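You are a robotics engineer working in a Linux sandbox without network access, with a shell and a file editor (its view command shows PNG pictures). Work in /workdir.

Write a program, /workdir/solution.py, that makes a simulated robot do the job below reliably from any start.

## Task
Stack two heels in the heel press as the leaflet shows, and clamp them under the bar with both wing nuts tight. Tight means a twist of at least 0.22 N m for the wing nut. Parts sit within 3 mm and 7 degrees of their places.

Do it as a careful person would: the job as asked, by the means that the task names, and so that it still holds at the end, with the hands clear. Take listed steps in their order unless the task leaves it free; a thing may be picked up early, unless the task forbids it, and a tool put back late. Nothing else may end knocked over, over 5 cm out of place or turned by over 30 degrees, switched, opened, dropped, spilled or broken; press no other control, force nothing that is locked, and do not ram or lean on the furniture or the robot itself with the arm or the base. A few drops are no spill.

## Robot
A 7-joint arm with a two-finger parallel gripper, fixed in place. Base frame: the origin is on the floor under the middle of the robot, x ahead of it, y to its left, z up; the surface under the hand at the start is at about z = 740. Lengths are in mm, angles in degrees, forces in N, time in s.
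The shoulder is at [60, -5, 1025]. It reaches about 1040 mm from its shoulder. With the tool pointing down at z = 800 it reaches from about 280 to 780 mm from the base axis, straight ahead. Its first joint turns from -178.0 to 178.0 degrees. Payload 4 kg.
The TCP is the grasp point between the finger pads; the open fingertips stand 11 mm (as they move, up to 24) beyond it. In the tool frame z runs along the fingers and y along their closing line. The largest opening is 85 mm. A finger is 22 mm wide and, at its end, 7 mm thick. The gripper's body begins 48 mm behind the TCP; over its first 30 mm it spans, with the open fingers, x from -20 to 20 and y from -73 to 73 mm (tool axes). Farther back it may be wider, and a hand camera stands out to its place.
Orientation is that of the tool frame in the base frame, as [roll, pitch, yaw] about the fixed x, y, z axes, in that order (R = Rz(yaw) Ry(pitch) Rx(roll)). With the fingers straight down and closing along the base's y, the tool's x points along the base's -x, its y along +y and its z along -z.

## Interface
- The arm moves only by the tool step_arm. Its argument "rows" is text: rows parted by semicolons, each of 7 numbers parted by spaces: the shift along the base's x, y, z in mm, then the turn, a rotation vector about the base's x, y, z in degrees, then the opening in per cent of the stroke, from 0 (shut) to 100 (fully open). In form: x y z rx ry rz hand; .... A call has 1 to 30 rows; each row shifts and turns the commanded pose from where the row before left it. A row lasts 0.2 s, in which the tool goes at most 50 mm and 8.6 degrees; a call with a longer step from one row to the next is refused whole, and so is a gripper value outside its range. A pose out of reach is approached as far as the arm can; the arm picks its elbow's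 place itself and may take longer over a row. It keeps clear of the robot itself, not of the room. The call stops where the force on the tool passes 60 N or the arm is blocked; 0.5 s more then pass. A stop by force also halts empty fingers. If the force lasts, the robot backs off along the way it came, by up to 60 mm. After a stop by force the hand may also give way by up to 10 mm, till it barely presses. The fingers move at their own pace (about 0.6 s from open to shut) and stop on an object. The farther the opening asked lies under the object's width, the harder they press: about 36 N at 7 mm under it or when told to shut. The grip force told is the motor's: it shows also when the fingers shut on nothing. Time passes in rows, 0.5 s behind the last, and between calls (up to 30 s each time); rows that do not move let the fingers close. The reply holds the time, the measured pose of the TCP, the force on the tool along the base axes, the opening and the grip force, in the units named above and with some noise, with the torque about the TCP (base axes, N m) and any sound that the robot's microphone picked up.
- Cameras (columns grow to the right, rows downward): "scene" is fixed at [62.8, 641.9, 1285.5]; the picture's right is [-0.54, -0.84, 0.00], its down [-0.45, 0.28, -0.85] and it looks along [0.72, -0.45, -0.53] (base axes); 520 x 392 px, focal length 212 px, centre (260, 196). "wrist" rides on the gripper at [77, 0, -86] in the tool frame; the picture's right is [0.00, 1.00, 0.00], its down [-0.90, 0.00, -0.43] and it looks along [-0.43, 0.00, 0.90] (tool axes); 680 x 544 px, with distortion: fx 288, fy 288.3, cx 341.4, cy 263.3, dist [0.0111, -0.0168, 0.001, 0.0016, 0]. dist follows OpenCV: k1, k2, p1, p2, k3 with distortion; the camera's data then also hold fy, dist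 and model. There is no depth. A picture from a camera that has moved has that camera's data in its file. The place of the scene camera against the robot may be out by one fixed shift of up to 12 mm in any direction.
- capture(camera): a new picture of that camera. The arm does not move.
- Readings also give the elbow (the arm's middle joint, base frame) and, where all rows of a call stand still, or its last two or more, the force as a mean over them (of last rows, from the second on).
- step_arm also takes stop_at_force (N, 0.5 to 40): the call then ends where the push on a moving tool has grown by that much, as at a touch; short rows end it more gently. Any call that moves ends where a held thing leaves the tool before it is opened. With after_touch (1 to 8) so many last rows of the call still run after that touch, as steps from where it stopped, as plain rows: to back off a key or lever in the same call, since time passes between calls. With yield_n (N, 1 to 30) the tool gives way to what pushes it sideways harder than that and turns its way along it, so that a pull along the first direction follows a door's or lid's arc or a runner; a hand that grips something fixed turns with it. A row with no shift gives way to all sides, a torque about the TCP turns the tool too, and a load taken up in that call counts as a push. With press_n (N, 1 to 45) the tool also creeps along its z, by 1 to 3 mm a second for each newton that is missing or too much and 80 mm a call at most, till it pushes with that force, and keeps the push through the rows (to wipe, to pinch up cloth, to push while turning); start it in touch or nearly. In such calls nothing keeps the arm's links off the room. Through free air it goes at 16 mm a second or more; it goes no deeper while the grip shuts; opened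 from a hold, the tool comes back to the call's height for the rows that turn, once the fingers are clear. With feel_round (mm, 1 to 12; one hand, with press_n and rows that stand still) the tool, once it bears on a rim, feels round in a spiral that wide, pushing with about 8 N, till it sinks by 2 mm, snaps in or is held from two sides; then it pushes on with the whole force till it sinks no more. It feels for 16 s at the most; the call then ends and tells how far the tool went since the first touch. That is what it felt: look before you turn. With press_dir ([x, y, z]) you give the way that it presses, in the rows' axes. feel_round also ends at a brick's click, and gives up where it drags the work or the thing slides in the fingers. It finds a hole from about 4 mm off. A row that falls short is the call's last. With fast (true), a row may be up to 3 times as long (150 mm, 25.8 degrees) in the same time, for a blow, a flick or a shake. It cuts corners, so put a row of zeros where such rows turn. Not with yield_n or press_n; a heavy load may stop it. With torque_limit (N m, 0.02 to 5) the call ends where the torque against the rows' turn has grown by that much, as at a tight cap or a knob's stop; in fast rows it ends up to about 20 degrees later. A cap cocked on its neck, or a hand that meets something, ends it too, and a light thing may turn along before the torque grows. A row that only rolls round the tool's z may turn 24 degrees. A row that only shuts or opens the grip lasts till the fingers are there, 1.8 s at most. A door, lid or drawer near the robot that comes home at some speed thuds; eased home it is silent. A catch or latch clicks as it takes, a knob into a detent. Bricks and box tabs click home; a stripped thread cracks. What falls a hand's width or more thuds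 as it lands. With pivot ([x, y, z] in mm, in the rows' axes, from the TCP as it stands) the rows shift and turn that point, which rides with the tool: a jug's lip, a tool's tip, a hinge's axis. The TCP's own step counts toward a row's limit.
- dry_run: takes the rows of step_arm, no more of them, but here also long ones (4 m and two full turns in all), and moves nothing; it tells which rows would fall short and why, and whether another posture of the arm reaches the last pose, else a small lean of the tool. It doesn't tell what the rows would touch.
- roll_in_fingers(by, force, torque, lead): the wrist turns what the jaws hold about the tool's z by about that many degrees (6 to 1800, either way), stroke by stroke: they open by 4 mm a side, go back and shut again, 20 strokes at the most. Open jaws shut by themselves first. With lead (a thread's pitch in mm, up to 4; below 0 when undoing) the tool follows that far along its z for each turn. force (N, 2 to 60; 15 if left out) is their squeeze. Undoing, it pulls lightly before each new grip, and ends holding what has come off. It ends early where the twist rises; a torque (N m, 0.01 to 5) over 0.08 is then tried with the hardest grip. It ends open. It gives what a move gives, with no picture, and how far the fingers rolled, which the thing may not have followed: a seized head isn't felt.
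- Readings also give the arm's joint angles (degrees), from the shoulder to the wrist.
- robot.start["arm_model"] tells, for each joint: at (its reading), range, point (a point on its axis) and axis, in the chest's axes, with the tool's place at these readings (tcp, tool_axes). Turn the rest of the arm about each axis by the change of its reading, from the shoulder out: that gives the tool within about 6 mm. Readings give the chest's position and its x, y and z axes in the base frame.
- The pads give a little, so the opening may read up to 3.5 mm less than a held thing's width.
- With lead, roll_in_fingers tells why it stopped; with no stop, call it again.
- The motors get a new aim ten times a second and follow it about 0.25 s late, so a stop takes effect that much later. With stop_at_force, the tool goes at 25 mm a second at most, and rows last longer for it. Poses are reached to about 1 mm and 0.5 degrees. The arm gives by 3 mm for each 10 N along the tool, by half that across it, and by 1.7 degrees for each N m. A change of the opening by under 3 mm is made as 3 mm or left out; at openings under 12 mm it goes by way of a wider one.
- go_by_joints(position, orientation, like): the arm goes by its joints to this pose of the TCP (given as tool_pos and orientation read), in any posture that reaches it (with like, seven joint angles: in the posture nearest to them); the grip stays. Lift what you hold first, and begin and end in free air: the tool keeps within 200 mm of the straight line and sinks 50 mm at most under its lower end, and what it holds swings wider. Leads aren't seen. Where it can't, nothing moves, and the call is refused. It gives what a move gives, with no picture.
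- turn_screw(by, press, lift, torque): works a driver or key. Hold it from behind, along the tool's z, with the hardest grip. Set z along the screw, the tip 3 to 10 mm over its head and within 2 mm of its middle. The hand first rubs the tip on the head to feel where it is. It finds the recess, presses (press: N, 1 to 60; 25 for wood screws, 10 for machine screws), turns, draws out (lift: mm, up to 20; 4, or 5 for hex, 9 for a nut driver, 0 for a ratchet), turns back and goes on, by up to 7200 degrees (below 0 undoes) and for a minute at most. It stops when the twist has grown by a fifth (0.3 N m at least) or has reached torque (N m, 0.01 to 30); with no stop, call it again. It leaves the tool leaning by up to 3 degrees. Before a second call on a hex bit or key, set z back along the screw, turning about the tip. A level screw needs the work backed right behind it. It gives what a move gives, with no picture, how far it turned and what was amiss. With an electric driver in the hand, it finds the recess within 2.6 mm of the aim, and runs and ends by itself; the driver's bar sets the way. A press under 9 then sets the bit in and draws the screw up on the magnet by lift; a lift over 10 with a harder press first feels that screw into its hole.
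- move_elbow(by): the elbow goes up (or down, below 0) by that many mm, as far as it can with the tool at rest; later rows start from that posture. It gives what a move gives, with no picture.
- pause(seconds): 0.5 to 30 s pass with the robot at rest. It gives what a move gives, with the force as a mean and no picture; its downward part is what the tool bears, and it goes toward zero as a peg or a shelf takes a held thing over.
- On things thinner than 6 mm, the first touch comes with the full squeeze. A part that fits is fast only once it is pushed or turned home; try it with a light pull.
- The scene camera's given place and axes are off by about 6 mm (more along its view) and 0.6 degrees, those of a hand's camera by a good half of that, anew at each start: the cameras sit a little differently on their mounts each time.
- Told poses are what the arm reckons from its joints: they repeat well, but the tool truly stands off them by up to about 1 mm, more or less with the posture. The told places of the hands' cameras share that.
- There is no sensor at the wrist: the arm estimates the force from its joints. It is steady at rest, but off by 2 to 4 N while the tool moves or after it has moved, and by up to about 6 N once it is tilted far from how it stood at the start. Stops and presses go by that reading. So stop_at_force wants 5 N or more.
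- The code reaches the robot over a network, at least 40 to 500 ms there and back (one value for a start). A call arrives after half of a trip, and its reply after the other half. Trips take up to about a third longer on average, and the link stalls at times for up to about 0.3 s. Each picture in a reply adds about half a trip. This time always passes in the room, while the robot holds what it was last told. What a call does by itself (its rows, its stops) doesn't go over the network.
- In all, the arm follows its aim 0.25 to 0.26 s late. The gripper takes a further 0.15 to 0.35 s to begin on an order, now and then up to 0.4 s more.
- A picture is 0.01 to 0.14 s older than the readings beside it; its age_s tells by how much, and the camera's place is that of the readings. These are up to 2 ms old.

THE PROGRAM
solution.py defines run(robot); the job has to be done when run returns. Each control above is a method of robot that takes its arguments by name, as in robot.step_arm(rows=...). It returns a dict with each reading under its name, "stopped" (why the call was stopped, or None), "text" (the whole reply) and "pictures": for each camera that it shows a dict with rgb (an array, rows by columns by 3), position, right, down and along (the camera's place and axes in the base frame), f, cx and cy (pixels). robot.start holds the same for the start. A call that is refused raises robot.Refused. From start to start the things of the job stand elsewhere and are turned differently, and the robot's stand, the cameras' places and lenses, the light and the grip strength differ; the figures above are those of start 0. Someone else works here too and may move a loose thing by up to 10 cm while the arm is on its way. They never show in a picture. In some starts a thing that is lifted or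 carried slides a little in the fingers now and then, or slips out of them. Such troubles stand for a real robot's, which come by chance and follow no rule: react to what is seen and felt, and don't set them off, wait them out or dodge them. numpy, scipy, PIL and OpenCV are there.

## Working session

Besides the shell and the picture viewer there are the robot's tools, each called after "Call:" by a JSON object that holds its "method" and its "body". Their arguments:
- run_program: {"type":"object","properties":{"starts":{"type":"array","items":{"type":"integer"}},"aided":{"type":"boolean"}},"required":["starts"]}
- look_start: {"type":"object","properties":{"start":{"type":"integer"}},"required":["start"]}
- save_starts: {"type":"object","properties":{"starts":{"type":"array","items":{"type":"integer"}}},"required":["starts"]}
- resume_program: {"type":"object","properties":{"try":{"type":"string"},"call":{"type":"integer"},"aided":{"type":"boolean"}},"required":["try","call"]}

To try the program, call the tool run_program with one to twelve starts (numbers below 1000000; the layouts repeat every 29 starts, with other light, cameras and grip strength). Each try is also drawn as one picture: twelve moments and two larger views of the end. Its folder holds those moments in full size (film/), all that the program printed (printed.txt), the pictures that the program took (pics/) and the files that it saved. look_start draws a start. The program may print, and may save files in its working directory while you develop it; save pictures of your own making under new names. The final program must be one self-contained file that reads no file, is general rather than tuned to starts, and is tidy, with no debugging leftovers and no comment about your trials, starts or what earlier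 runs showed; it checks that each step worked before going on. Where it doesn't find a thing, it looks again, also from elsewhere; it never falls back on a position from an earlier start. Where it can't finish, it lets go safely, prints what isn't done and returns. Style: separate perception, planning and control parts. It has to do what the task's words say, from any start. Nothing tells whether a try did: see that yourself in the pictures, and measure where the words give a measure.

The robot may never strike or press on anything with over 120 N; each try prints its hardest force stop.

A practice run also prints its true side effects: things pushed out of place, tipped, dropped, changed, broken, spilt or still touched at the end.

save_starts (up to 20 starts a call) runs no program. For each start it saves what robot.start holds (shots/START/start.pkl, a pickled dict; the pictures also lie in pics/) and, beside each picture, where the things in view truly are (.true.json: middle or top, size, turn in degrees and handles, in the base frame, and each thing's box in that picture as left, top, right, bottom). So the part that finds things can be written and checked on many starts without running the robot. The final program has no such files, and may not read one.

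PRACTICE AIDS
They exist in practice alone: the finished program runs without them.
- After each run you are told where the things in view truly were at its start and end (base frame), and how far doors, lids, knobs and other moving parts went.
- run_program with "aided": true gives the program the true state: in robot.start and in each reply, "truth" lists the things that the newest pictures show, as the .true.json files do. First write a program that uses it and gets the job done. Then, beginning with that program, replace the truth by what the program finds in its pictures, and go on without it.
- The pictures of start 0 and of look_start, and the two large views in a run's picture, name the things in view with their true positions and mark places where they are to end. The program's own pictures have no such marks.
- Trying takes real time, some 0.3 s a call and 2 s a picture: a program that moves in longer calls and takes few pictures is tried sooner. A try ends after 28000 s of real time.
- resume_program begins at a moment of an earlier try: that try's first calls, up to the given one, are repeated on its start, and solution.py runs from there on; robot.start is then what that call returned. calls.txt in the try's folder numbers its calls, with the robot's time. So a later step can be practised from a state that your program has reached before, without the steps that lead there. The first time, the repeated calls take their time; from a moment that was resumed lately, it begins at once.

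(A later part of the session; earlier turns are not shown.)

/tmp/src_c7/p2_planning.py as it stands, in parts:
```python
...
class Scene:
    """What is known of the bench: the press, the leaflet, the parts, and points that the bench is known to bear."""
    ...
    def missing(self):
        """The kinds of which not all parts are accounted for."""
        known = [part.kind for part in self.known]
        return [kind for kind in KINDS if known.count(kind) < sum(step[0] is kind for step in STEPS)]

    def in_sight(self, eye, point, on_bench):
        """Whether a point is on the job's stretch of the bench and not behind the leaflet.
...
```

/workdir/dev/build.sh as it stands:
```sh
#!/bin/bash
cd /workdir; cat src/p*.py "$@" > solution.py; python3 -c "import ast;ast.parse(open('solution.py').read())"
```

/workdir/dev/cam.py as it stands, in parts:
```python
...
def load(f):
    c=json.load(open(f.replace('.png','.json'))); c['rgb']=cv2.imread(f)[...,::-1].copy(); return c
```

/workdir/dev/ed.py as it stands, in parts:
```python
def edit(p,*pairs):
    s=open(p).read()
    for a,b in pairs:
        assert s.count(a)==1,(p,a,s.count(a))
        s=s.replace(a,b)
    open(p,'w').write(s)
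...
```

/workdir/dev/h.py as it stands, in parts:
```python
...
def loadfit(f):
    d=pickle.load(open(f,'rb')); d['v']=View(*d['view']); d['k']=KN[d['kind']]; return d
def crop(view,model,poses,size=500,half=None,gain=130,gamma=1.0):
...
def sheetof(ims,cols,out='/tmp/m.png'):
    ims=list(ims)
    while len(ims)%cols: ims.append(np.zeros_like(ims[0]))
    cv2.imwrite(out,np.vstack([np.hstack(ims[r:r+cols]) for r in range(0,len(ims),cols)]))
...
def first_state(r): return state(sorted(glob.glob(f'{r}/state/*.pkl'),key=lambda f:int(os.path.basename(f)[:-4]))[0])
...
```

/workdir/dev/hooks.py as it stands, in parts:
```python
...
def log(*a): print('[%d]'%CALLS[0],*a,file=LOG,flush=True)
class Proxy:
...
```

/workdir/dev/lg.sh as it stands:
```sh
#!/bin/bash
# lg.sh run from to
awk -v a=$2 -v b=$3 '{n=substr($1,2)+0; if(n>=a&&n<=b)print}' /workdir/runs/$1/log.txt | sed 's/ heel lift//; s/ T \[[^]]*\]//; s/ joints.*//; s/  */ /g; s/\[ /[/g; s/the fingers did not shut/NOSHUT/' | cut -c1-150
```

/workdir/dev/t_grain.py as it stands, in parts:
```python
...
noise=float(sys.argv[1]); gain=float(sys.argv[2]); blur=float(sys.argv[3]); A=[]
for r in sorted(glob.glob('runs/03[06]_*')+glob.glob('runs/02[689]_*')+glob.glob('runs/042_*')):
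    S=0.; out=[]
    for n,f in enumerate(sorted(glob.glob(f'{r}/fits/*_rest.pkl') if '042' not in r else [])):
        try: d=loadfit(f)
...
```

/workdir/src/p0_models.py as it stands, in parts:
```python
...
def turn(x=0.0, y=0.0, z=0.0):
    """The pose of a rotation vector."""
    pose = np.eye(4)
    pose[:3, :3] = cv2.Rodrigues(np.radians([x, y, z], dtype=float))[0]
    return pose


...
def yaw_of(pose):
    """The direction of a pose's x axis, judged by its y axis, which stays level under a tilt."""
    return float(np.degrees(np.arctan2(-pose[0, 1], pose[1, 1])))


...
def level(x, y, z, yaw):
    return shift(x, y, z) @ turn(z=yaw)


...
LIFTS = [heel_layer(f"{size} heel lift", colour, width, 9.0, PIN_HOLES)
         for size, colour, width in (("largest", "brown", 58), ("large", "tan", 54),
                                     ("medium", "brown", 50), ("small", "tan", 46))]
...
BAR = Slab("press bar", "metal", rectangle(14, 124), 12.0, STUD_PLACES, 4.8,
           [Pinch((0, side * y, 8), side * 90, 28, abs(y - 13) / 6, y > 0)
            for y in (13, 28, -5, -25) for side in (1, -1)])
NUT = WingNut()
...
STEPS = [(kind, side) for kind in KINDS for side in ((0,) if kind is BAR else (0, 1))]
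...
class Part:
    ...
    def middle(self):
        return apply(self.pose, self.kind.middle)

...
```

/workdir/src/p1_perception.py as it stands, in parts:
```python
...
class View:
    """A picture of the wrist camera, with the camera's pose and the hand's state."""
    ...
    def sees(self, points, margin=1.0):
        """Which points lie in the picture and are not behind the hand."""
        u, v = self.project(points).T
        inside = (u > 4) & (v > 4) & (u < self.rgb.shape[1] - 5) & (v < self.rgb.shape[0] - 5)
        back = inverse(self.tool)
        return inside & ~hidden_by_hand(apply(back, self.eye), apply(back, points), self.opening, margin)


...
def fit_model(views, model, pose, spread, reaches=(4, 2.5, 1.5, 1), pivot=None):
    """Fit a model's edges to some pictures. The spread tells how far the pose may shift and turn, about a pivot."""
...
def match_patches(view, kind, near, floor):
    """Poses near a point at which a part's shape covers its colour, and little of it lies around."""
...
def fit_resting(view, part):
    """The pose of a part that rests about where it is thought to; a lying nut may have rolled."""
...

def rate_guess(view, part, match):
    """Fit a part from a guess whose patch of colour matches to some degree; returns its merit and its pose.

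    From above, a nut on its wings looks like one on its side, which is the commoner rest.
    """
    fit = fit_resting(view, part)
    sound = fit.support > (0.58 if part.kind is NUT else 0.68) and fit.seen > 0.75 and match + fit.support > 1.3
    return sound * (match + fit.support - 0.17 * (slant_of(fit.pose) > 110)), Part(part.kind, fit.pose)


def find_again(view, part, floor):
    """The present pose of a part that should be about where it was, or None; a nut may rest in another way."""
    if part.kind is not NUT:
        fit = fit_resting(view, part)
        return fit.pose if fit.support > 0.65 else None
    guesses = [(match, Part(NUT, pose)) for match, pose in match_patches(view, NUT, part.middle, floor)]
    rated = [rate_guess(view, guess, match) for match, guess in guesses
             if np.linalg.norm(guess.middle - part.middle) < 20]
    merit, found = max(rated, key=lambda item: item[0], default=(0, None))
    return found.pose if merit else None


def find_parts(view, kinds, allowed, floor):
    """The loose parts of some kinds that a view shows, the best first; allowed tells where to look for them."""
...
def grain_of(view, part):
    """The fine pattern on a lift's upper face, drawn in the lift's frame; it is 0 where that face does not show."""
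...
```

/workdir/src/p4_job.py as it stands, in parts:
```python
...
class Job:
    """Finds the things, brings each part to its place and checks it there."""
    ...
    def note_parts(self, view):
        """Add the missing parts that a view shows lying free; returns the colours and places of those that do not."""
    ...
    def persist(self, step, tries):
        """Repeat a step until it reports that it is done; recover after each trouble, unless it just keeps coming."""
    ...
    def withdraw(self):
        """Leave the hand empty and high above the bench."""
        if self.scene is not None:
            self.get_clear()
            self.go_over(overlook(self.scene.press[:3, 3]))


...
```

```bash
cd /workdir; cat > dev/exp_flip.py <<'E'

# lift-only practice: turn one lift of each size over on purpose; the program must notice and turn it back
_cg=Job.check_grain; SPOILT=[]
def _check(self,view,part):
    g=grain_of(view,part); b=self.top_grain
    c=(g*b).sum()/np.sqrt((g*g*(b!=0)).sum()*(b*b*(g!=0)).sum()+1e-9)
    _cg(self,view,part); log('GRAIN %s %.2f'%(part.kind.name,c),'tracked'*part.tracked,'FLIPPED'*part.flipped)
    if part.tracked and (part.kind not in [p.kind for p in SPOILT] or getattr(part,'spoil',False)):
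        part.flipped=True; part.spoil=True; SPOILT.append(part)
Job.check_grain=_check
def run(robot):
    job=Job(Proxy(robot))
    try:
        job.persist(job.get_bearings,3)
        for kind,side in STEPS[:8]: job.persist(functools.partial(job.advance,kind,side),14)
        job.withdraw(); print('all lifts done')
    except Exception: log(traceback.format_exc()); print(traceback.format_exc()[-300:])
E
dev/build.sh dev/hooks.py dev/exp_flip.py
```

```text
(no output)
```

Call:
{"method": "run_program", "body": {"starts": [128,35,42,13,62,33]}}

```text
start 128: the program ran to its end; ended at 994 s after 431 calls; force stops 0; side effects: none; picture: runs/043_start128/film.png
truly, at the start (base frame, mm): largest heel lift middle [309.0, 613.0, 744.0], turned -71.0 degrees; large heel lift middle [663.0, -91.0, 744.0], turned 114.0 degrees; medium heel lift middle [327.0, 495.0, 744.0], turned 48.0 degrees; small heel lift middle [825.0, -14.0, 744.0], turned -140.0 degrees; rubber heel tip middle [421.0, 418.0, 744.0], turned -175.0 degrees; largest heel lift middle [816.0, 116.0, 744.0], turned -71.0 degrees; large heel lift middle [329.0, 315.0, 744.0], turned 151.0 degrees; medium heel lift middle [755.0, 48.0, 744.0], turned -145.0 degrees; small heel lift middle [257.0, 436.0, 744.0], turned -89.0 degrees; rubber heel tip middle [660.0, 74.0, 744.0], turned 68.0 degrees; press bar middle [422.0, 122.0, 746.0], turned 134.0 degrees; wing nut middle [161.0, 397.0, 748.0], turned 77.0 degrees; wing nut middle [465.0, 177.0, 748.0], turned -66.0 degrees; heel leaflet middle [717.0, 427.0, 873.0], turned -32.0 degrees
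truly, at the end (base frame, mm): largest heel lift middle [554.0, 206.0, 760.0], turned -45.0 degrees; large heel lift middle [552.0, 204.0, 769.0], turned -45.0 degrees; medium heel lift middle [485.0, 268.0, 778.0], turned -45.0 degrees; small heel lift middle [549.0, 201.0, 787.0], turned -45.0 degrees; rubber heel tip middle [421.0, 418.0, 744.0], turned -175.0 degrees; largest heel lift middle [489.0, 271.0, 760.0], turned -45.0 degrees; large heel lift middle [487.0, 269.0, 769.0], turned -45.0 degrees; medium heel lift middle [551.0, 203.0, 778.0], turned -44.0 degrees; small heel lift middle [484.0, 267.0, 787.0], turned -45.0 degrees; rubber heel tip middle [660.0, 74.0, 744.0], turned 68.0 degrees; press bar middle [422.0, 122.0, 746.0], turned 134.0 degrees; wing nut middle [161.0, 397.0, 748.0], turned 77.0 degrees; wing nut middle [465.0, 177.0, 748.0], turned -66.0 degrees; heel leaflet middle [717.0, 427.0, 873.0], turned -32.0 degrees
Trouble: the arm did not get through (stopped in row 6: the held thing left the tool; the commanded pose is now the measured one).
Trouble: the arm did not get through (stopped in row 9: the held thing left the tool; the commanded pose is now the measured one).
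Trouble: the arm did not get through (stopped in row 6: the held thing left the tool; the commanded pose is now the measured one).
Trouble: the small heel lift has slid in the fingers.
Trouble: the arm did not get through (stopped in row 5: the held thing left the tool; the commanded pose is now the measured one).
all lifts done

start 35: the program ran to its end; ended at 938 s after 381 calls; force stops 0; side effects: none; picture: runs/043_start35/film.png
truly, at the start (base frame, mm): largest heel lift middle [697.0, 206.0, 744.0], turned -93.0 degrees; large heel lift middle [752.0, -236.0, 744.0], turned 35.0 degrees; medium heel lift middle [574.0, 372.0, 744.0], turned -20.0 degrees; small heel lift middle [648.0, -197.0, 744.0], turned 97.0 degrees; rubber heel tip middle [703.0, 295.0, 744.0], turned 58.0 degrees; largest heel lift middle [651.0, -295.0, 744.0], turned -111.0 degrees; large heel lift middle [825.0, 211.0, 744.0], turned 71.0 degrees; medium heel lift middle [557.0, -359.0, 744.0], turned -5.0 degrees; small heel lift middle [615.0, 262.0, 744.0], turned 173.0 degrees; rubber heel tip middle [756.0, -324.0, 744.0], turned 11.0 degrees; press bar middle [541.0, 23.0, 746.0], turned 84.0 degrees; wing nut middle [493.0, 201.0, 748.0], turned 153.0 degrees
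truly, at the end (base frame, mm): largest heel lift middle [687.0, -46.0, 760.0], turned -90.0 degrees; large heel lift middle [685.0, 47.0, 769.0], turned -90.0 degrees; medium heel lift middle [683.0, -47.0, 778.0], turned -90.0 degrees; small heel lift middle [680.0, -45.0, 787.0], turned -90.0 degrees; rubber heel tip middle [703.0, 295.0, 744.0], turned 58.0 degrees; largest heel lift middle [687.0, 45.0, 760.0], turned -90.0 degrees; large heel lift middle [685.0, -46.0, 769.0], turned -90.0 degrees; medium heel lift middle [683.0, 47.0, 778.0], turned -90.0 degrees; small heel lift middle [681.0, 46.0, 787.0], turned -90.0 degrees; rubber heel tip middle [756.0, -324.0, 744.0], turned 11.0 degrees; press bar middle [541.0, 23.0, 746.0], turned 84.0 degrees; wing nut middle [493.0, 201.0, 748.0], turned 153.0 degrees; wing nut middle [749.0, 49.0, 748.0], turned 93.0 degrees; heel leaflet middle [955.0, -78.0, 873.0], turned -97.0 degrees
Trouble: the arm did not get through (stopped in row 7: the held thing left the tool; the commanded pose is now the measured one).
all lifts done

start 42: the program ran to its end; ended at 611 s after 270 calls; force stops 0; side effects: none; picture: runs/043_start42/film.png
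truly, at the start (base frame, mm): largest heel lift middle [674.0, 155.0, 744.0], turned -84.0 degrees; large heel lift middle [587.0, -407.0, 744.0], turned -83.0 degrees; medium heel lift middle [858.0, 276.0, 744.0], turned -25.0 degrees; small heel lift middle [643.0, -305.0, 744.0], turned -141.0 degrees; rubber heel tip middle [573.0, 90.0, 744.0], turned 158.0 degrees; largest heel lift middle [732.0, -348.0, 744.0], turned -57.0 degrees; large heel lift middle [525.0, 278.0, 744.0], turned 148.0 degrees; medium heel lift middle [767.0, -191.0, 744.0], turned 177.0 degrees; small heel lift middle [567.0, 185.0, 744.0], turned 40.0 degrees; rubber heel tip middle [490.0, -227.0, 744.0], turned 10.0 degrees; press bar middle [564.0, -212.0, 746.0], turned 95.0 degrees; wing nut middle [608.0, 319.0, 748.0], turned -20.0 degrees; wing nut middle [483.0, -315.0, 748.0], turned -179.0 degrees
truly, at the end (base frame, mm): largest heel lift middle [687.0, -96.0, 760.0], turned -90.0 degrees; large heel lift middle [685.0, -96.0, 769.0], turned -90.0 degrees; medium heel lift middle [682.0, -4.0, 778.0], turned -90.0 degrees; small heel lift middle [681.0, -96.0, 787.0], turned -90.0 degrees; rubber heel tip middle [573.0, 90.0, 744.0], turned 158.0 degrees; largest heel lift middle [687.0, -5.0, 760.0], turned -90.0 degrees; large heel lift middle [684.0, -4.0, 769.0], turned -90.0 degrees; medium heel lift middle [683.0, -96.0, 778.0], turned -90.0 degrees; small heel lift middle [680.0, -4.0, 787.0], turned -90.0 degrees; rubber heel tip middle [490.0, -227.0, 744.0], turned 10.0 degrees; press bar middle [564.0, -212.0, 746.0], turned 95.0 degrees; wing nut middle [608.0, 319.0, 748.0], turned -20.0 degrees; wing nut middle [483.0, -315.0, 748.0], turned -179.0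 degrees; heel leaflet middle [956.0, -153.0, 873.0], turned -86.0 degrees
all lifts done

start 13: the program ran to its end; ended at 627 s after 273 calls; force stops 0; side effects: none; picture: runs/043_start13/film.png
truly, at the start (base frame, mm): largest heel lift middle [674.0, 155.0, 744.0], turned -84.0 degrees; large heel lift middle [587.0, -407.0, 744.0], turned -83.0 degrees; medium heel lift middle [858.0, 276.0, 744.0], turned -25.0 degrees; small heel lift middle [643.0, -305.0, 744.0], turned -141.0 degrees; rubber heel tip middle [573.0, 90.0, 744.0], turned 158.0 degrees; largest heel lift middle [732.0, -348.0, 744.0], turned -57.0 degrees; large heel lift middle [525.0, 278.0, 744.0], turned 148.0 degrees; medium heel lift middle [767.0, -191.0, 744.0], turned 177.0 degrees; small heel lift middle [567.0, 185.0, 744.0], turned 40.0 degrees; rubber heel tip middle [490.0, -227.0, 744.0], turned 10.0 degrees; press bar middle [564.0, -212.0, 746.0], turned 95.0 degrees; wing nut middle [608.0, 319.0, 748.0], turned -20.0 degrees; wing nut middle [483.0, -315.0, 748.0], turned -179.0 degrees
truly, at the end (base frame, mm): largest heel lift middle [687.0, -96.0, 760.0], turned -90.0 degrees; large heel lift middle [685.0, -96.0, 769.0], turned -90.0 degrees; medium heel lift middle [682.0, -4.0, 778.0], turned -91.0 degrees; small heel lift middle [681.0, -4.0, 787.0], turned -90.0 degrees; rubber heel tip middle [573.0, 90.0, 744.0], turned 158.0 degrees; largest heel lift middle [687.0, -4.0, 760.0], turned -90.0 degrees; large heel lift middle [685.0, -5.0, 769.0], turned -90.0 degrees; medium heel lift middle [683.0, -97.0, 778.0], turned -90.0 degrees; small heel lift middle [681.0, -96.0, 787.0], turned -90.0 degrees; rubber heel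 tip middle [490.0, -227.0, 744.0], turned 10.0 degrees; press bar middle [564.0, -212.0, 746.0], turned 95.0 degrees; wing nut middle [608.0, 319.0, 748.0], turned -20.0 degrees; wing nut middle [483.0, -315.0, 748.0], turned -179.0 degrees; heel leaflet middle [956.0, -153.0, 873.0], turned -86.0 degrees
all lifts done

start 62: the program ran to its end; ended at 622 s after 274 calls; force stops 0; side effects: none; picture: runs/043_start62/film.png
truly, at the start (base frame, mm): largest heel lift middle [719.0, 361.0, 744.0], turned 20.0 degrees; large heel lift middle [362.0, -269.0, 744.0], turned -6.0 degrees; medium heel lift middle [622.0, 511.0, 744.0], turned -144.0 degrees; small heel lift middle [513.0, -85.0, 744.0], turned 111.0 degrees; rubber heel tip middle [408.0, 364.0, 744.0], turned -2.0 degrees; largest heel lift middle [481.0, -187.0, 744.0], turned -54.0 degrees; large heel lift middle [452.0, 525.0, 744.0], turned -73.0 degrees; medium heel lift middle [402.0, -71.0, 744.0], turned 180.0 degrees; small heel lift middle [511.0, 348.0, 744.0], turned 115.0 degrees; rubber heel tip middle [604.0, -196.0, 744.0], turned 112.0 degrees; press bar middle [382.0, 160.0, 746.0], turned -87.0 degrees; wing nut middle [640.0, 288.0, 748.0], turned -5.0 degrees; wing nut middle [603.0, 155.0, 748.0], turned 144.0 degrees
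truly, at the end (base frame, mm): largest heel lift middle [537.0, 145.0, 760.0], turned -90.0 degrees; large heel lift middle [535.0, 146.0, 769.0], turned -90.0 degrees; medium heel lift middle [533.0, 146.0, 778.0], turned -90.0 degrees; small heel lift middle [530.0, 54.0, 787.0], turned -90.0 degrees; rubber heel tip middle [408.0, 364.0, 744.0], turned -2.0 degrees; largest heel lift middle [536.0, 54.0, 760.0], turned -90.0 degrees; large heel lift middle [535.0, 53.0, 769.0], turned -90.0 degrees; medium heel lift middle [532.0, 53.0, 778.0], turned -90.0 degrees; small heel lift middle [531.0, 146.0, 787.0], turned -90.0 degrees; rubber heel tip middle [604.0, -196.0, 744.0], turned 112.0 degrees; press bar middle [382.0, 160.0, 746.0], turned -87.0 degrees; wing nut middle [640.0, 288.0, 748.0], turned -5.0 degrees; wing nut middle [603.0, 155.0, 748.0], turned 144.0 degrees; heel leaflet middle [796.0, -8.0, 873.0], turned -77.0 degrees
Trouble: the fingers did not shut on the largest heel lift as they should.
all lifts done

start 33: the program ran to its end; ended at 395 s after 173 calls; force stops 0; side effects: hl lift2 is still touched; picture: runs/043_start33/film.png
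truly, at the start (base frame, mm): largest heel lift middle [719.0, 361.0, 744.0], turned 20.0 degrees; large heel lift middle [362.0, -269.0, 744.0], turned -6.0 degrees; medium heel lift middle [622.0, 511.0, 744.0], turned -144.0 degrees; small heel lift middle [513.0, -85.0, 744.0], turned 111.0 degrees; rubber heel tip middle [408.0, 364.0, 744.0], turned -2.0 degrees; largest heel lift middle [481.0, -187.0, 744.0], turned -54.0 degrees; large heel lift middle [452.0, 525.0, 744.0], turned -73.0 degrees; medium heel lift middle [402.0, -71.0, 744.0], turned 180.0 degrees; small heel lift middle [511.0, 348.0, 744.0], turned 115.0 degrees; rubber heel tip middle [604.0, -196.0, 744.0], turned 112.0 degrees; press bar middle [382.0, 160.0, 746.0], turned -87.0 degrees; wing nut middle [640.0, 288.0, 748.0], turned -5.0 degrees; wing nut middle [603.0, 155.0, 748.0], turned 144.0 degrees; heel leaflet middle [796.0, -8.0, 873.0], turned -77.0 degrees
truly, at the end (base frame, mm): largest heel lift middle [537.0, 146.0, 760.0], turned -90.0 degrees; large heel lift middle [534.0, 145.0, 769.0], turned -90.0 degrees; medium heel lift middle [622.0, 511.0, 744.0], turned -144.0 degrees; small heel lift middle [513.0, -85.0, 744.0], turned 111.0 degrees; rubber heel tip middle [408.0, 364.0, 744.0], turned -2.0 degrees; largest heel lift middle [536.0, 54.0, 760.0], turned -90.0 degrees; large heel lift middle [535.0, 53.0, 769.0], turned -90.0 degrees; medium heel lift middle [402.0, -70.0, 745.0], turned 179.0 degrees; small heel lift middle [511.0, 348.0, 744.0], turned 115.0 degrees; rubber heel tip middle [604.0, -196.0, 744.0], turned 112.0 degrees; press bar middle [382.0, 160.0, 746.0], turned -87.0 degrees; wing nut middle [640.0, 288.0, 748.0], turned -5.0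 degrees; wing nut middle [603.0, 155.0, 748.0], turned 144.0 degrees; heel leaflet middle [796.0, -8.0, 873.0], turned -77.0 degrees
Trouble: the fingers met something beside the medium heel lift.
Trouble: the fingers met something beside the medium heel lift.
Trouble: the fingers met something beside the medium heel lift.
Trouble: the fingers met something beside the medium heel lift.
 in STEPS[:8]: job.persist(functools.partial(job.advance,kind,side),14)
                                ~~~~~~~~~~~^^^^^^^^^^^^^^^^^^^^^^^^^^^^^^^^^^^^^^^^^^^^^
  File "solution.py", line 2123, in persist
    raise Trouble("the step could not be done")
<run_path>.Trouble: the step could not be done
```

```bash
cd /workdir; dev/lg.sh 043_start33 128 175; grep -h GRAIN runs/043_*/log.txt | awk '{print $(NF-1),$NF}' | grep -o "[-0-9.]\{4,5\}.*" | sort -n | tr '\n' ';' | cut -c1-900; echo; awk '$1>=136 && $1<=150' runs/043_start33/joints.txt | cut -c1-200
```

```text
[128] held large sup 0.90 seen 0.94 moved [0.78 -0.06 0.01 -0.04 0.06 -0.2 ] w 54.7
[130] stop_a=10 pos [534.5, 54.1, 785.5] F [1.1, 1.9, 0.2] w 54.7 stopped in row 22: touch
[133] stacked large sup 0.97 seen 1.00 moved [0.03 -0.3 -0.12 -0.06 -0.01 0.34]
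[133] === advance medium 0 clock 316.4 real 249
[135] rest measure medium moved [0.85 1.26 -0.22 0.01 -0. 0.06]
[135] GRAIN medium 0.69 tracked 
[135] === advance medium 0 clock 322.3 real 252
[137] rest measure medium moved [0.3 0.37 -0.16 0. -0.02 1.78]
[137] GRAIN medium 0.08 tracked 
[137] take medium [401.7 -59.51 744. ] slant 0 tilt 0 roll 0 pinch -90 51 open 65.0
[140] stop_a=8 pos [400.9, -59.3, 766.0] F [0.8, 1.2, 2.4] w 65.3 stopped in row 9: touch
[140] TROUBLE in take the fingers met something beside the medium
[140] TROUBLE in advance the fingers met something beside the medium
[140] RECOVER 65.3 65 False
[143] search [[401. -59. 766.]] missing []
[145] parts small[510, 347] small[512, -85] rubber[407, 364] rubber[603, -196] press[381, 160] medium[621, 511] wing[640, 288] wing[602, 155] medium[4
[145] === advance medium 0 clock 344.1 real 264
[148] rest measure medium moved [-0.14 0.04 -0.07 -0. -0.01 0.37]
[148] GRAIN medium 0.13 tracked 
[148] take medium [401.46 -59.71 743.91] slant 0 tilt 10 roll 0 pinch -90 51 open 65.0
[151] stop_a=8 pos [401.0, -60.3, 767.3] F [-0.7, 1.9, 3.5] w 65.6 stopped in row 9: touch
[151] TROUBLE in take the fingers met something beside the medium
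[151] TROUBLE in advance the fingers met something beside the medium
[151] RECOVER 65.6 65.0 False
[154] search [[401. -60. 767.]] missing []
[156] parts small[510, 347] small[512, -85] rubber[407, 364] rubber[603, -196] press[381, 160] medium[621, 511] wing[640, 288] wing[602, 155] medium[4
[156] === advance medium 0 clock 364.0 real 276
[159] rest measure medium moved [-0.62 -0.03 -0.07 0.01 -0.01 1.71]
[159] GRAIN medium 0.20 tracked 
[159] take medium [401.01 -58.51 743.82] slant 0 tilt 0 roll 0 pinch -90 51 open 65.0
[162] stop_a=8 pos [401.3, -58.5, 766.1] F [-0.3, 2.3, 1.3] w 65.6 stopped in row 8: touch
[162] TROUBLE in take the fingers met something beside the medium
[162] TROUBLE in advance the fingers met something beside the medium
[162] RECOVER 65.6 65.0 False
[165] search [[401. -58. 766.]] missing []
[167] parts small[510, 347] small[512, -85] rubber[407, 364] rubber[603, -196] press[381, 160] medium[621, 511] wing[640, 288] wing[602, 155] medium[4
[167] === advance medium 0 clock 383.9 real 287
[170] rest measure medium moved [-0.45 0.01 0.02 0. 0. 0.54]
[170] GRAIN medium 0.28 tracked 
[170] take medium [401.18 -58.77 743.83] slant 0 tilt 10 roll 0 pinch -90 51 open 65.0
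[173] stop_a=8 pos [399.8, -59.3, 766.8] F [1.3, -0.3, 1.4] w 65.6 stopped in row 8: touch
[173] TROUBLE in take the fingers met something beside the medium
[173] TROUBLE in advance the fingers met something beside the medium
[173] Traceback (most recent call last):
-0.07 FLIPPED;-0.07 FLIPPED;-0.06 FLIPPED;-0.04 FLIPPED;-0.03 FLIPPED;-0.02 FLIPPED;-0.01 FLIPPED;-0.00 FLIPPED;-0.00 FLIPPED;0.00 FLIPPED;0.00 FLIPPED;0.00 tracked;0.00 tracked;0.00 tracked;0.00 tracked;0.00 tracked;0.00 tracked;0.01 FLIPPED;0.03 FLIPPED;0.03 FLIPPED;0.04 FLIPPED;0.04 FLIPPED;0.05 FLIPPED;0.06 FLIPPED;0.06 FLIPPED;0.06 FLIPPED;0.07 FLIPPED;0.08 FLIPPED;0.08 tracked;0.10 FLIPPED;0.13 tracked;0.20 tracked;0.28 tracked;0.42 tracked;0.47;0.48 tracked;0.49 tracked;0.49 tracked;0.50 tracked;0.53;0.53 tracked;0.55;0.58 tracked;0.60;0.61 tracked;0.62 tracked;0.62 tracked;0.63 tracked;0.64 tracked;0.64 tracked;0.67 tracked;0.67 tracked;0.68;0.68;0.68 tracked;0.69 tracked;0.69 tracked;0.69 tracked;0.71 tracked;0.72;0.72 tracked;0.72 tracked;0.72 tracked;0.72 tracked;0.72 tracked;0.74 tracked;0.74 tracked;0.75 tracked;0.75 tracked;0.76;0.76;0.77;0.77 tracked;0.77 tracked;0.77 trac

136 step_arm [401.6, -59.6, 864.0] [-179.8, -0.1, -1.8] [-31.0, 23.4, -26.9, 119.7, 15.8, 40.2, -7.9] [197.8, -90.1, 1412.0] 65.3 327.8
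138 step_arm [401.6, -59.4, 863.9] [179.8, 0.2, -0.3] [-30.6, 23.5, -27.0, 119.5, 16.5, 40.6, -7.3] [199.0, -89.0, 1412.0] 65.3 330.1
139 step_arm [401.7, -58.8, 781.8] [179.8, 0.2, -0.2] [-23.2, 34.0, -18.2, 124.2, 24.6, 25.3, -14.8] [272.9, -97.0, 1374.9] 65.3 331.8
140 step_arm [400.9, -59.3, 766.0] [179.7, 0.0, -0.1] [-21.4, 36.0, -15.8, 125.1, 26.1, 22.0, -16.0] [287.1, -95.1, 1366.1] 65.3 334.5
141 step_arm [401.0, -59.5, 766.1] [179.8, 0.0, -0.2] [-21.6, 36.0, -15.8, 125.0, 26.1, 22.0, -16.0] [286.9, -96.1, 1365.9] 65.3 335.9
142 step_arm [401.0, -59.6, 766.0] [-179.8, -0.3, -0.2] [-22.3, 36.0, -16.2, 125.3, 26.0, 21.5, -15.5] [285.9, -97.9, 1366.1] 73.3 337.2
143 step_arm [401.3, -58.9, 864.0] [-179.8, -0.3, -0.2] [-30.7, 23.2, -26.6, 120.0, 15.7, 39.8, -6.3] [197.2, -88.0, 1413.0] 73.3 339.7
144 step_arm [332.1, -47.8, 1079.7] [179.8, -17.8, -9.7] [-17.0, -17.8, -4.4, 117.0, -2.3, 62.9, 3.6] [-64.9, 32.2, 1425.0] 73.3 344.1
146 step_arm [332.2, -47.8, 1079.7] [179.8, -17.8, -9.7] [-17.0, -17.7, -4.4, 117.0, -2.3, 62.9, 3.6] [-64.0, 32.2, 1425.2] 65.3 345.9
147 step_arm [381.9, -59.3, 863.2] [-179.8, -10.2, -0.5] [-15.4, 14.4, -3.0, 133.0, -4.0, 22.7, 15.7] [159.2, -32.9, 1432.0] 65.3 349.0
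149 step_arm [400.5, -59.9, 864.0] [-179.8, -10.2, -0.5] [-14.4, 16.1, -2.6, 129.9, -3.6, 24.0, 14.6] [171.0, -34.1, 1428.8] 65.3 351.3
150 step_arm [400.9, -60.2, 782.9] [-179.8, -10.2, -0.5] [-15.0, 29.8, -3.7, 134.8, -4.0, 5.5, 15.5] [260.1, -58.8, 1390.0] 65.3 353.0
```

View /workdir/runs/043_start33/film.png

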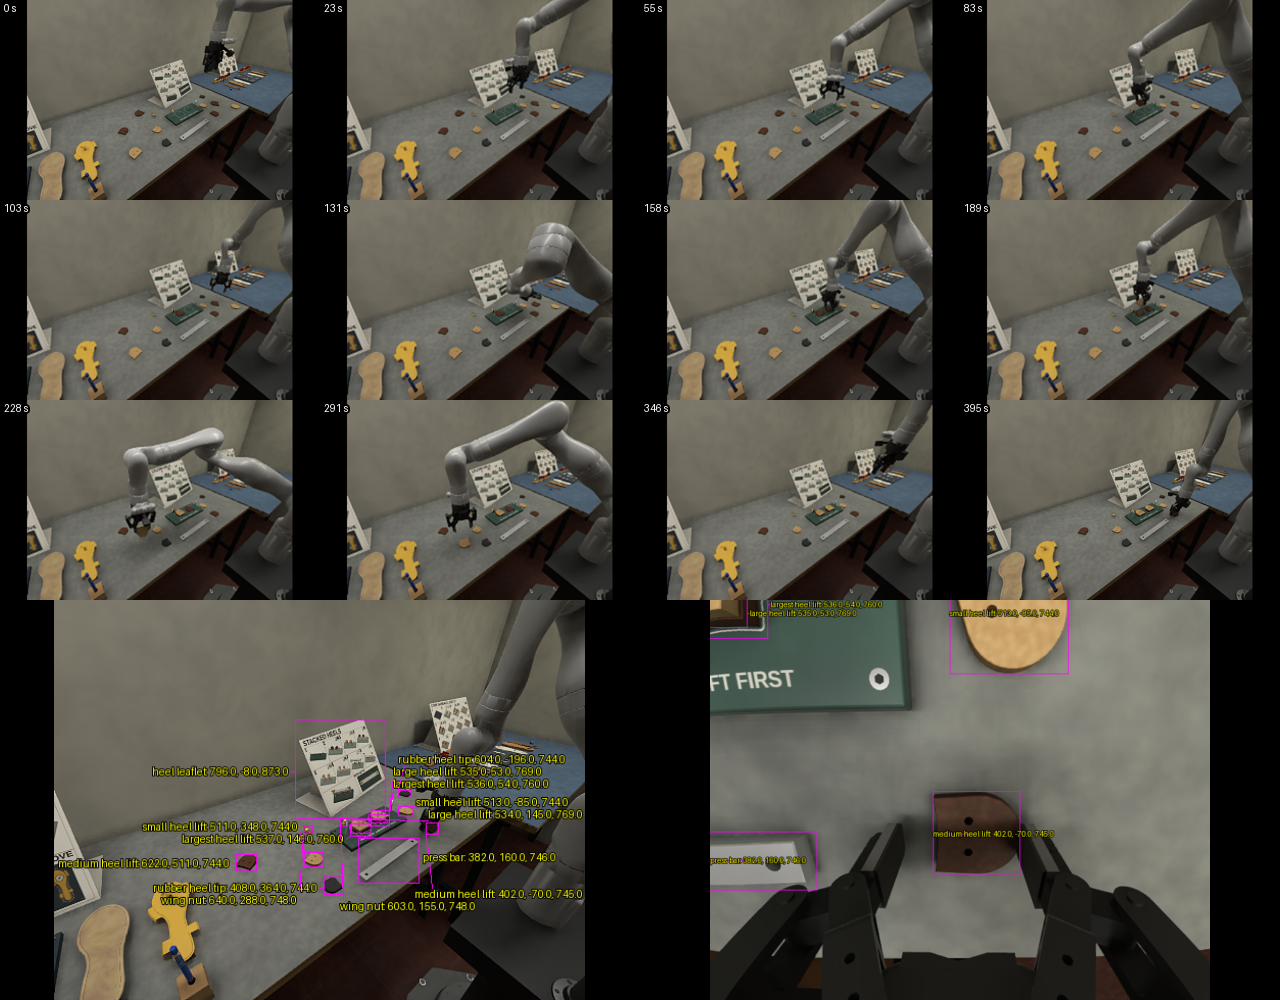

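```bash
cd /workdir; cat > /tmp/c.py <<'E'
exec(open('dev/h.py').read())
ims=[]
for n in (137,148,159,170):
    d=loadfit(f'runs/043_start33/fits/{n}_rest.pkl'); v,k=d['v'],d['k']
    f=fit_resting(v,Part(k,d['expected'])); print(n,f.support,f.seen,Part(k,f.pose).middle,yaw_of(f.pose))
    ims.append(crop(v,k.edges,[d['pose']],400,half=60,gain=150,gamma=.7))
j,a=first_state('runs/043_start33'); sc=j['scene']
print([(p.kind.name,p.middle,yaw_of(p.pose)) for p in sc.loose if p.kind is LIFTS[2]])
V=pickle.load(open('runs/043_start33/views.pkl','rb'))
for i,s in enumerate(V[:10]):
    v=View(s[0],s[1],s[2],a['mount'])
    P=find_parts(v,[LIFTS[0],LIFTS[2]],lambda p: np.linalg.norm(p[:2]-(402,-70))<60,sc.floor)
    for p in P:
        f=fit_resting(v,p); print(i,p.kind.name,p.middle,yaw_of(p.pose),f.support,f.seen)
        if len(ims)<8: ims.append(crop(v,p.kind.edges,[p.pose],400,gain=150,gamma=.7))
sheetof(ims,4)
E
python /tmp/c.py
```

```text
137 0.729083665332836 1.0 [401.7  -59.51 744.  ] 89.97894751810117
148 0.712446351925215 1.0 [401.46 -59.71 743.91] 89.68009487335951
159 0.6892430278829542 1.0 [401.01 -58.51 743.82] 89.6333757688798
170 0.6781115879770119 1.0 [401.18 -58.77 743.83] 89.3744324680755
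[('medium heel lift', array([620.61, 510.07, 744.1 ]), -54.45986149421709), ('medium heel lift', array([401.39, -59.88, 744.16]), 88.19977422023565)]
0 medium heel lift [401.37 -59.86 744.16] 88.45018817197298 0.6754716981081097 1.0
2 medium heel lift [401.04 -70.16 744.1 ] -91.01990583213937 0.9593495934881353 0.912621359223301
4 medium heel lift [401.42 -70.9  744.04] -90.06366983890652 0.9925093632884457 1.0
5 medium heel lift [401.38 -71.14 743.94] -89.89401362533478 0.9925093632884457 1.0
8 medium heel lift [401.28 -70.99 743.99] -90.19858486590127 0.9925093632884457 1.0
9 medium heel lift [401.62 -71.12 743.8 ] -89.72039729071474 0.9851301115168393 1.0
```

View /tmp/m.png

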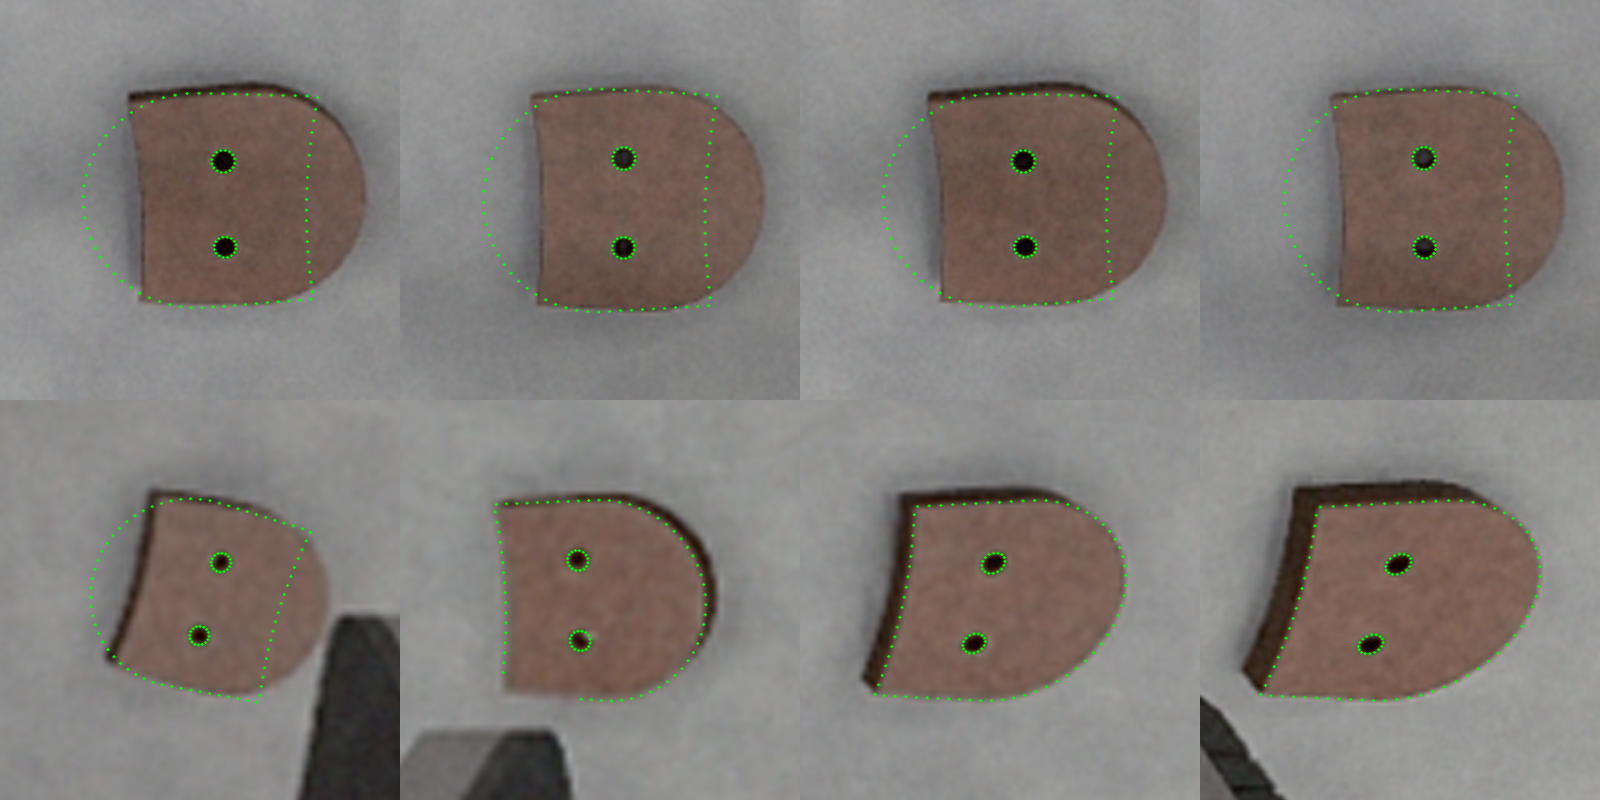

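```bash
cd /workdir; cat > dev/t_sup.py <<'E'
exec(open('dev/h.py').read())
from collections import defaultdict
R=defaultdict(list)
def one(v,k,pose):
    piv=level(*Part(k,pose).middle,yaw_of(pose))
    return fit_model([v],k.edges,pose,(5,5,.3,.1,.1,10),pivot=piv)
def add(tag,v,k,pose,src):
    f=one(v,k,pose)
    if f.seen<.75: return
    c=k.colour if k.colour in('black','metal') else 'lift'
    R[tag,c,'true'].append((f.support,src))
    if k is BAR: return
    R[tag,c,'half'].append((one(v,k,f.pose@turn(z=180)).support,src))
    if k in LIFTS:
        o=LIFTS[(LIFTS.index(k)+2)%4]; R[tag,c,'size'].append((one(v,o,f.pose).support,src))
mode=sys.argv[1]
for r in sorted(glob.glob('runs/043_*')+glob.glob('runs/036_*')+glob.glob('runs/042_*')+glob.glob('runs/030_*')):
    if mode=='m':
        for f in sorted(glob.glob(f'{r}/fits/*_rest.pkl')):
            d=loadfit(f)
            if d['k'] is NUT or d['pose'] is None: continue
            add('measure',d['v'],d['k'],d['pose'],f[5:].replace('/fits/',':')[:-9])
    else:
        try: j,a=first_state(r)
        except Exception: continue
        sc=j['scene']
        for i,s in enumerate(pickle.load(open(f'{r}/views.pkl','rb'))[:4]):
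            v=View(s[0],s[1],s[2],a['mount'])
            for p in sc.loose:
                if p.kind is not NUT and np.linalg.norm(p.middle[:2]-v.eye[:2])<1.3*(v.eye[2]-sc.floor) and sc.in_sight(v.eye,p.middle,True) and v.sees(p.middle[None])[0]: add('survey',v,p.kind,p.pose,f'{r[5:]}:{i}')
for key in sorted(R):
    A=np.array([x for x,_ in R[key]]); print(key,len(A),np.percentile(A,[0,1,5,25,50,75,95,99,100]))
    if key[2]=='true': print('    ',[(round(x,2),s) for x,s in sorted(R[key])[:8]])
E
(python dev/t_sup.py m > /tmp/o1 2>&1 &) ; python dev/t_sup.py s; sleep 5; cat /tmp/o1
```

```text
Traceback (most recent call last):
  File "/workdir/dev/t_sup.py", line 27, in <module>
    for i,s in enumerate(pickle.load(open(f'{r}/views.pkl','rb'))[:4]):
                                     ~~~~^^^^^^^^^^^^^^^^^^^^^^^
FileNotFoundError: [Errno 2] No such file or directory: 'runs/036_start37/views.pkl'
```

```bash
cd /workdir; sed -i "s/        try: j,a=first_state(r)/        if not os.path.exists(f'{r}\/views.pkl'): continue\n        try: j,a=first_state(r)/" dev/t_sup.py; python dev/t_sup.py s; sleep 5; cat /tmp/o1
```

```text
('survey', 'black', 'half') 142 [0.33 0.39 0.41 0.48 0.52 0.55 0.65 0.68 0.74]
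('survey', 'black', 'true') 142 [0.54 0.7  0.83 1.   1.   1.   1.   1.   1.  ]
     [(0.54, '036_start35:2'), (0.69, '036_start35:0'), (0.7, '036_start35:3'), (0.8, '043_start13:2'), (0.82, '042_start37:0'), (0.82, '042_start36:1'), (0.82, '042_start94:1'), (0.83, '036_start36:1')]
('survey', 'lift', 'half') 641 [0.54 0.57 0.61 0.66 0.7  0.73 0.77 0.8  0.97]
('survey', 'lift', 'size') 641 [0.47 0.5  0.56 0.6  0.62 0.64 0.69 0.72 0.76]
('survey', 'lift', 'true') 641 [0.65 0.75 0.85 0.96 1.   1.   1.   1.   1.  ]
     [(0.65, '043_start33:2'), (0.67, '043_start33:0'), (0.71, '036_start35:0'), (0.71, '042_start35:0'), (0.71, '043_start35:0'), (0.74, '043_start35:0'), (0.75, '036_start35:1'), (0.76, '036_start35:0')]
('survey', 'metal', 'true') 88 [0.48 0.48 0.55 0.94 1.   1.   1.   1.   1.  ]
     [(0.48, '043_start35:0'), (0.48, '036_start35:0'), (0.48, '042_start35:0'), (0.5, '036_start35:3'), (0.55, '043_start35:3'), (0.56, '042_start35:3'), (0.72, '043_start35:2'), (0.74, '036_start35:2')]
('measure', 'black', 'half') 47 [0.37 0.38 0.4  0.48 0.52 0.55 0.58 0.59 0.59]
('measure', 'black', 'true') 47 [1. 1. 1. 1. 1. 1. 1. 1. 1.]
     [(1.0, '030_start30:271'), (1.0, '036_start35:278'), (1.0, '036_start39:229'), (1.0, '030_start42:293'), (1.0, '036_start39:285'), (1.0, '030_start29:295'), (1.0, '030_start29:311'), (1.0, '030_start30:269')]
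('measure', 'lift', 'half') 279 [0.48 0.5  0.53 0.64 0.7  0.72 0.74 1.   1.  ]
('measure', 'lift', 'size') 279 [0.39 0.42 0.48 0.58 0.61 0.64 0.69 0.73 0.78]
('measure', 'lift', 'true') 279 [0.68 0.73 0.92 1.   1.   1.   1.   1.   1.  ]
     [(0.68, '043_start33:170'), (0.69, '043_start33:159'), (0.71, '043_start33:148'), (0.73, '043_start33:137'), (0.81, '043_start13:170'), (0.85, '036_start63:170'), (0.85, '030_start29:267'), (0.86, '030_start29:279')]
('measure', 'metal', 'true') 16 [0.77 0.79 0.85 0.92 1.   1.   1.   1.   1.  ]
     [(0.77, '036_start63:275'), (0.87, '030_start29:327'), (0.91, '036_start63:300'), (0.92, '036_start35:346'), (0.92, '036_start36:285'), (0.99, '036_start62:228'), (1.0, '030_start30:359'), (1.0, '030_start32:202')]
```

```bash
cd /workdir; cat > /tmp/e.py <<'E'
exec(open('dev/ed.py').read())
edit('src/p1_perception.py',
('''def rate_guess(view, part, match):''','''def convinces(fit, kind):
    """Whether a fit shows a resting part. A lift needs most of its rim, since its holes fit any size, either way round."""
    return fit.support * fit.seen > 0.77 if kind in LIFTS else fit.support > (0.58 if kind is NUT else 0.67)


def rate_guess(view, part, match):'''),
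('''    sound = fit.support > (0.58 if part.kind is NUT else 0.68) and fit.seen > 0.75 and match + fit.support > 1.3
''','''    sound = convinces(fit, part.kind) and fit.seen > 0.75 and match + fit.support > 1.3
'''),
('''        return fit.pose if fit.support > 0.65 else None
''','''        return fit.pose if convinces(fit, part.kind) else None
'''))
edit('src/p1_perception.py',
('''    """Whether a fit shows a resting part. A lift needs most of its rim, since its holes fit any size, either way round."""
''','''    """Whether a fit shows a resting part; a lift's holes fit any size, either way round, so it needs more proof."""
'''))
E
python /tmp/e.py; awk 'length>120{print FILENAME": "FNR}' src/*.py; cat > dev/t_survey.py <<'E'
exec(open('dev/h.py').read())
runs=sorted(glob.glob('runs/043_*')+glob.glob('runs/036_*')+glob.glob('runs/04[12]_*')+glob.glob('runs/030_*'))[int(sys.argv[1])::2]
for r in runs:
    if not os.path.exists(f'{r}/views.pkl'): continue
    j,a=first_state(r); old=j['scene']; job=Job.__new__(Job); job.scene=sc=Scene(old.press,old.leaflet); cnt=[]
    for s in pickle.load(open(f'{r}/views.pkl','rb'))[:10]:
        job.note_parts(View(s[0],s[1],s[2],a['mount'])); cnt.append(len(sc.loose))
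    bad=[(p.kind.name,p.middle[:2].round()) for p in sc.loose if p.kind is not NUT and min([np.linalg.norm(p.middle-q.middle) for q in old.loose if q.kind is p.kind]+[99])>4]
    low=[]
    for f in sorted(glob.glob(f'{r}/fits/*_rest.pkl')):
        d=loadfit(f)
        if d['k'] is NUT or d['pose'] is None: continue
        fit=fit_resting(d['v'],Part(d['k'],d['expected']))
        if not convinces(fit,d['k']): low.append((f[-12:-9],d['kind'][:6],round(fit.support,2),round(fit.seen,2)))
    print(r[5:],cnt[3],cnt[-1],[k.name for k in sc.missing()],bad,low,flush=True)
E
(python dev/t_survey.py 0 > /tmp/o1 2>&1 &) ; python dev/t_survey.py 1; sleep 20; cat /tmp/o1
```

```text
030_start30 13 13 [] [] []
030_start33 13 13 [] [] []
030_start42 13 13 [] [] []
036_start36 12 12 ['press bar'] [] []
036_start38 13 13 [] [] []
036_start61 13 13 [] [] []
036_start63 13 13 [] [] []
041_start37 13 13 [] [] []
041_start67 13 13 [] [] []
041_start99 13 13 [] [] []
042_start35 12 12 ['large heel lift'] [] []
042_start37 13 13 [] [] []
042_start92 13 13 [] [] []
042_start99 13 13 [] [] []
043_start13 13 13 [] [] []
043_start35 12 12 ['large heel lift'] [] []
043_start62 13 13 [] [] []
030_start29 13 13 [] [] []
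030_start32 13 13 [] [] []
030_start34 12 13 [] [] []
036_start35 12 12 ['large heel lift'] [] []
036_start39 13 13 [] [] []
036_start62 13 13 [] [] []
041_start35 12 12 ['large heel lift'] [] []
041_start47 13 13 [] [] []
041_start92 13 13 [] [] []
042_start128 13 13 [] [] []
042_start36 12 12 ['press bar'] [] []
042_start39 13 13 [] [] []
042_start94 12 12 ['press bar'] [] []
043_start128 13 13 [] [] []
043_start33 13 13 [] [('medium heel lift', array([401., -70.]))] [('137', 'medium', 0.73, 1.0), ('148', 'medium', 0.71, 1.0), ('159', 'medium', 0.69, 1.0), ('170', 'medium', 0.68, 1.0)]
043_start42 13 13 [] [] []
```

```bash
cd /workdir; for r in 043_start35 042_start35 042_start36; do grep -m3 "search\|inspect\|=== adv" runs/$r/log.txt | cut -c1-160; done; cat > /tmp/c.py <<'E'
exec(open('dev/h.py').read())
r='runs/043_start35'; j,a=first_state(r); sc=j['scene']; ims=[]
for i,s in enumerate(pickle.load(open(f'{r}/views.pkl','rb'))):
    v=View(s[0],s[1],s[2],a['mount'])
    if i>12: break
    for p in sc.loose:
        if p.kind is LIFTS[1] and v.sees(p.middle[None])[0]:
            f=fit_resting(v,p); m=max([x for x,_ in match_patches(v,p.kind,p.middle,sc.floor)]+[0])
            print(i,p.middle[:2].round(),'sup %.2f seen %.2f match %.2f'%(f.support,f.seen,m))
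            if len(ims)<8 and i<4: ims.append(crop(v,p.kind.edges,[f.pose],400,gain=150))
sheetof(ims,4)
E
python /tmp/c.py
```

```text
[21] search [] missing ['large heel lift']
[31] inspect large heel lift [ 429. -443.  759.] 4 None
[41] inspect large heel lift [ 387. -455.  759.] 4 None
[21] search [] missing ['large heel lift']
[31] inspect large heel lift [ 435. -448.  759.] 4 None
[41] inspect large heel lift [ 391. -456.  759.] 4 None
[21] search [] missing ['press bar']
[31] inspect press bar [627. -50. 756.] 4 None
[35] === advance largest heel lift 0 clock 86.2 real 101 joints [  8.  -1. -10. 104.  -1.  59.   1.]
0 [ 753. -235.] sup 0.89 seen 1.00 match 0.49
0 [825. 211.] sup 0.71 seen 1.00 match 0.00
1 [825. 211.] sup 0.81 seen 1.00 match 0.00
2 [ 753. -235.] sup 0.91 seen 1.00 match 0.85
3 [ 753. -235.] sup 1.00 seen 1.00 match 0.90
3 [825. 211.] sup 0.81 seen 1.00 match 0.00
4 [ 753. -235.] sup 1.00 seen 1.00 match 0.93
6 [ 753. -235.] sup 0.96 seen 1.00 match 0.76
6 [825. 211.] sup 0.67 seen 1.00 match 0.00
7 [825. 211.] sup 0.90 seen 0.77 match 0.00
9 [ 753. -235.] sup 0.99 seen 0.57 match 0.00
10 [ 753. -235.] sup 0.94 seen 1.00 match 0.53
10 [825. 211.] sup 0.73 seen 1.00 match 0.00
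11 [ 753. -235.] sup 0.98 seen 1.00 match 0.63
11 [825. 211.] sup 0.92 seen 0.80 match 0.00
12 [ 753. -235.] sup 0.94 seen 0.76 match 0.82
12 [825. 211.] sup 0.85 seen 0.81 match 0.00
```

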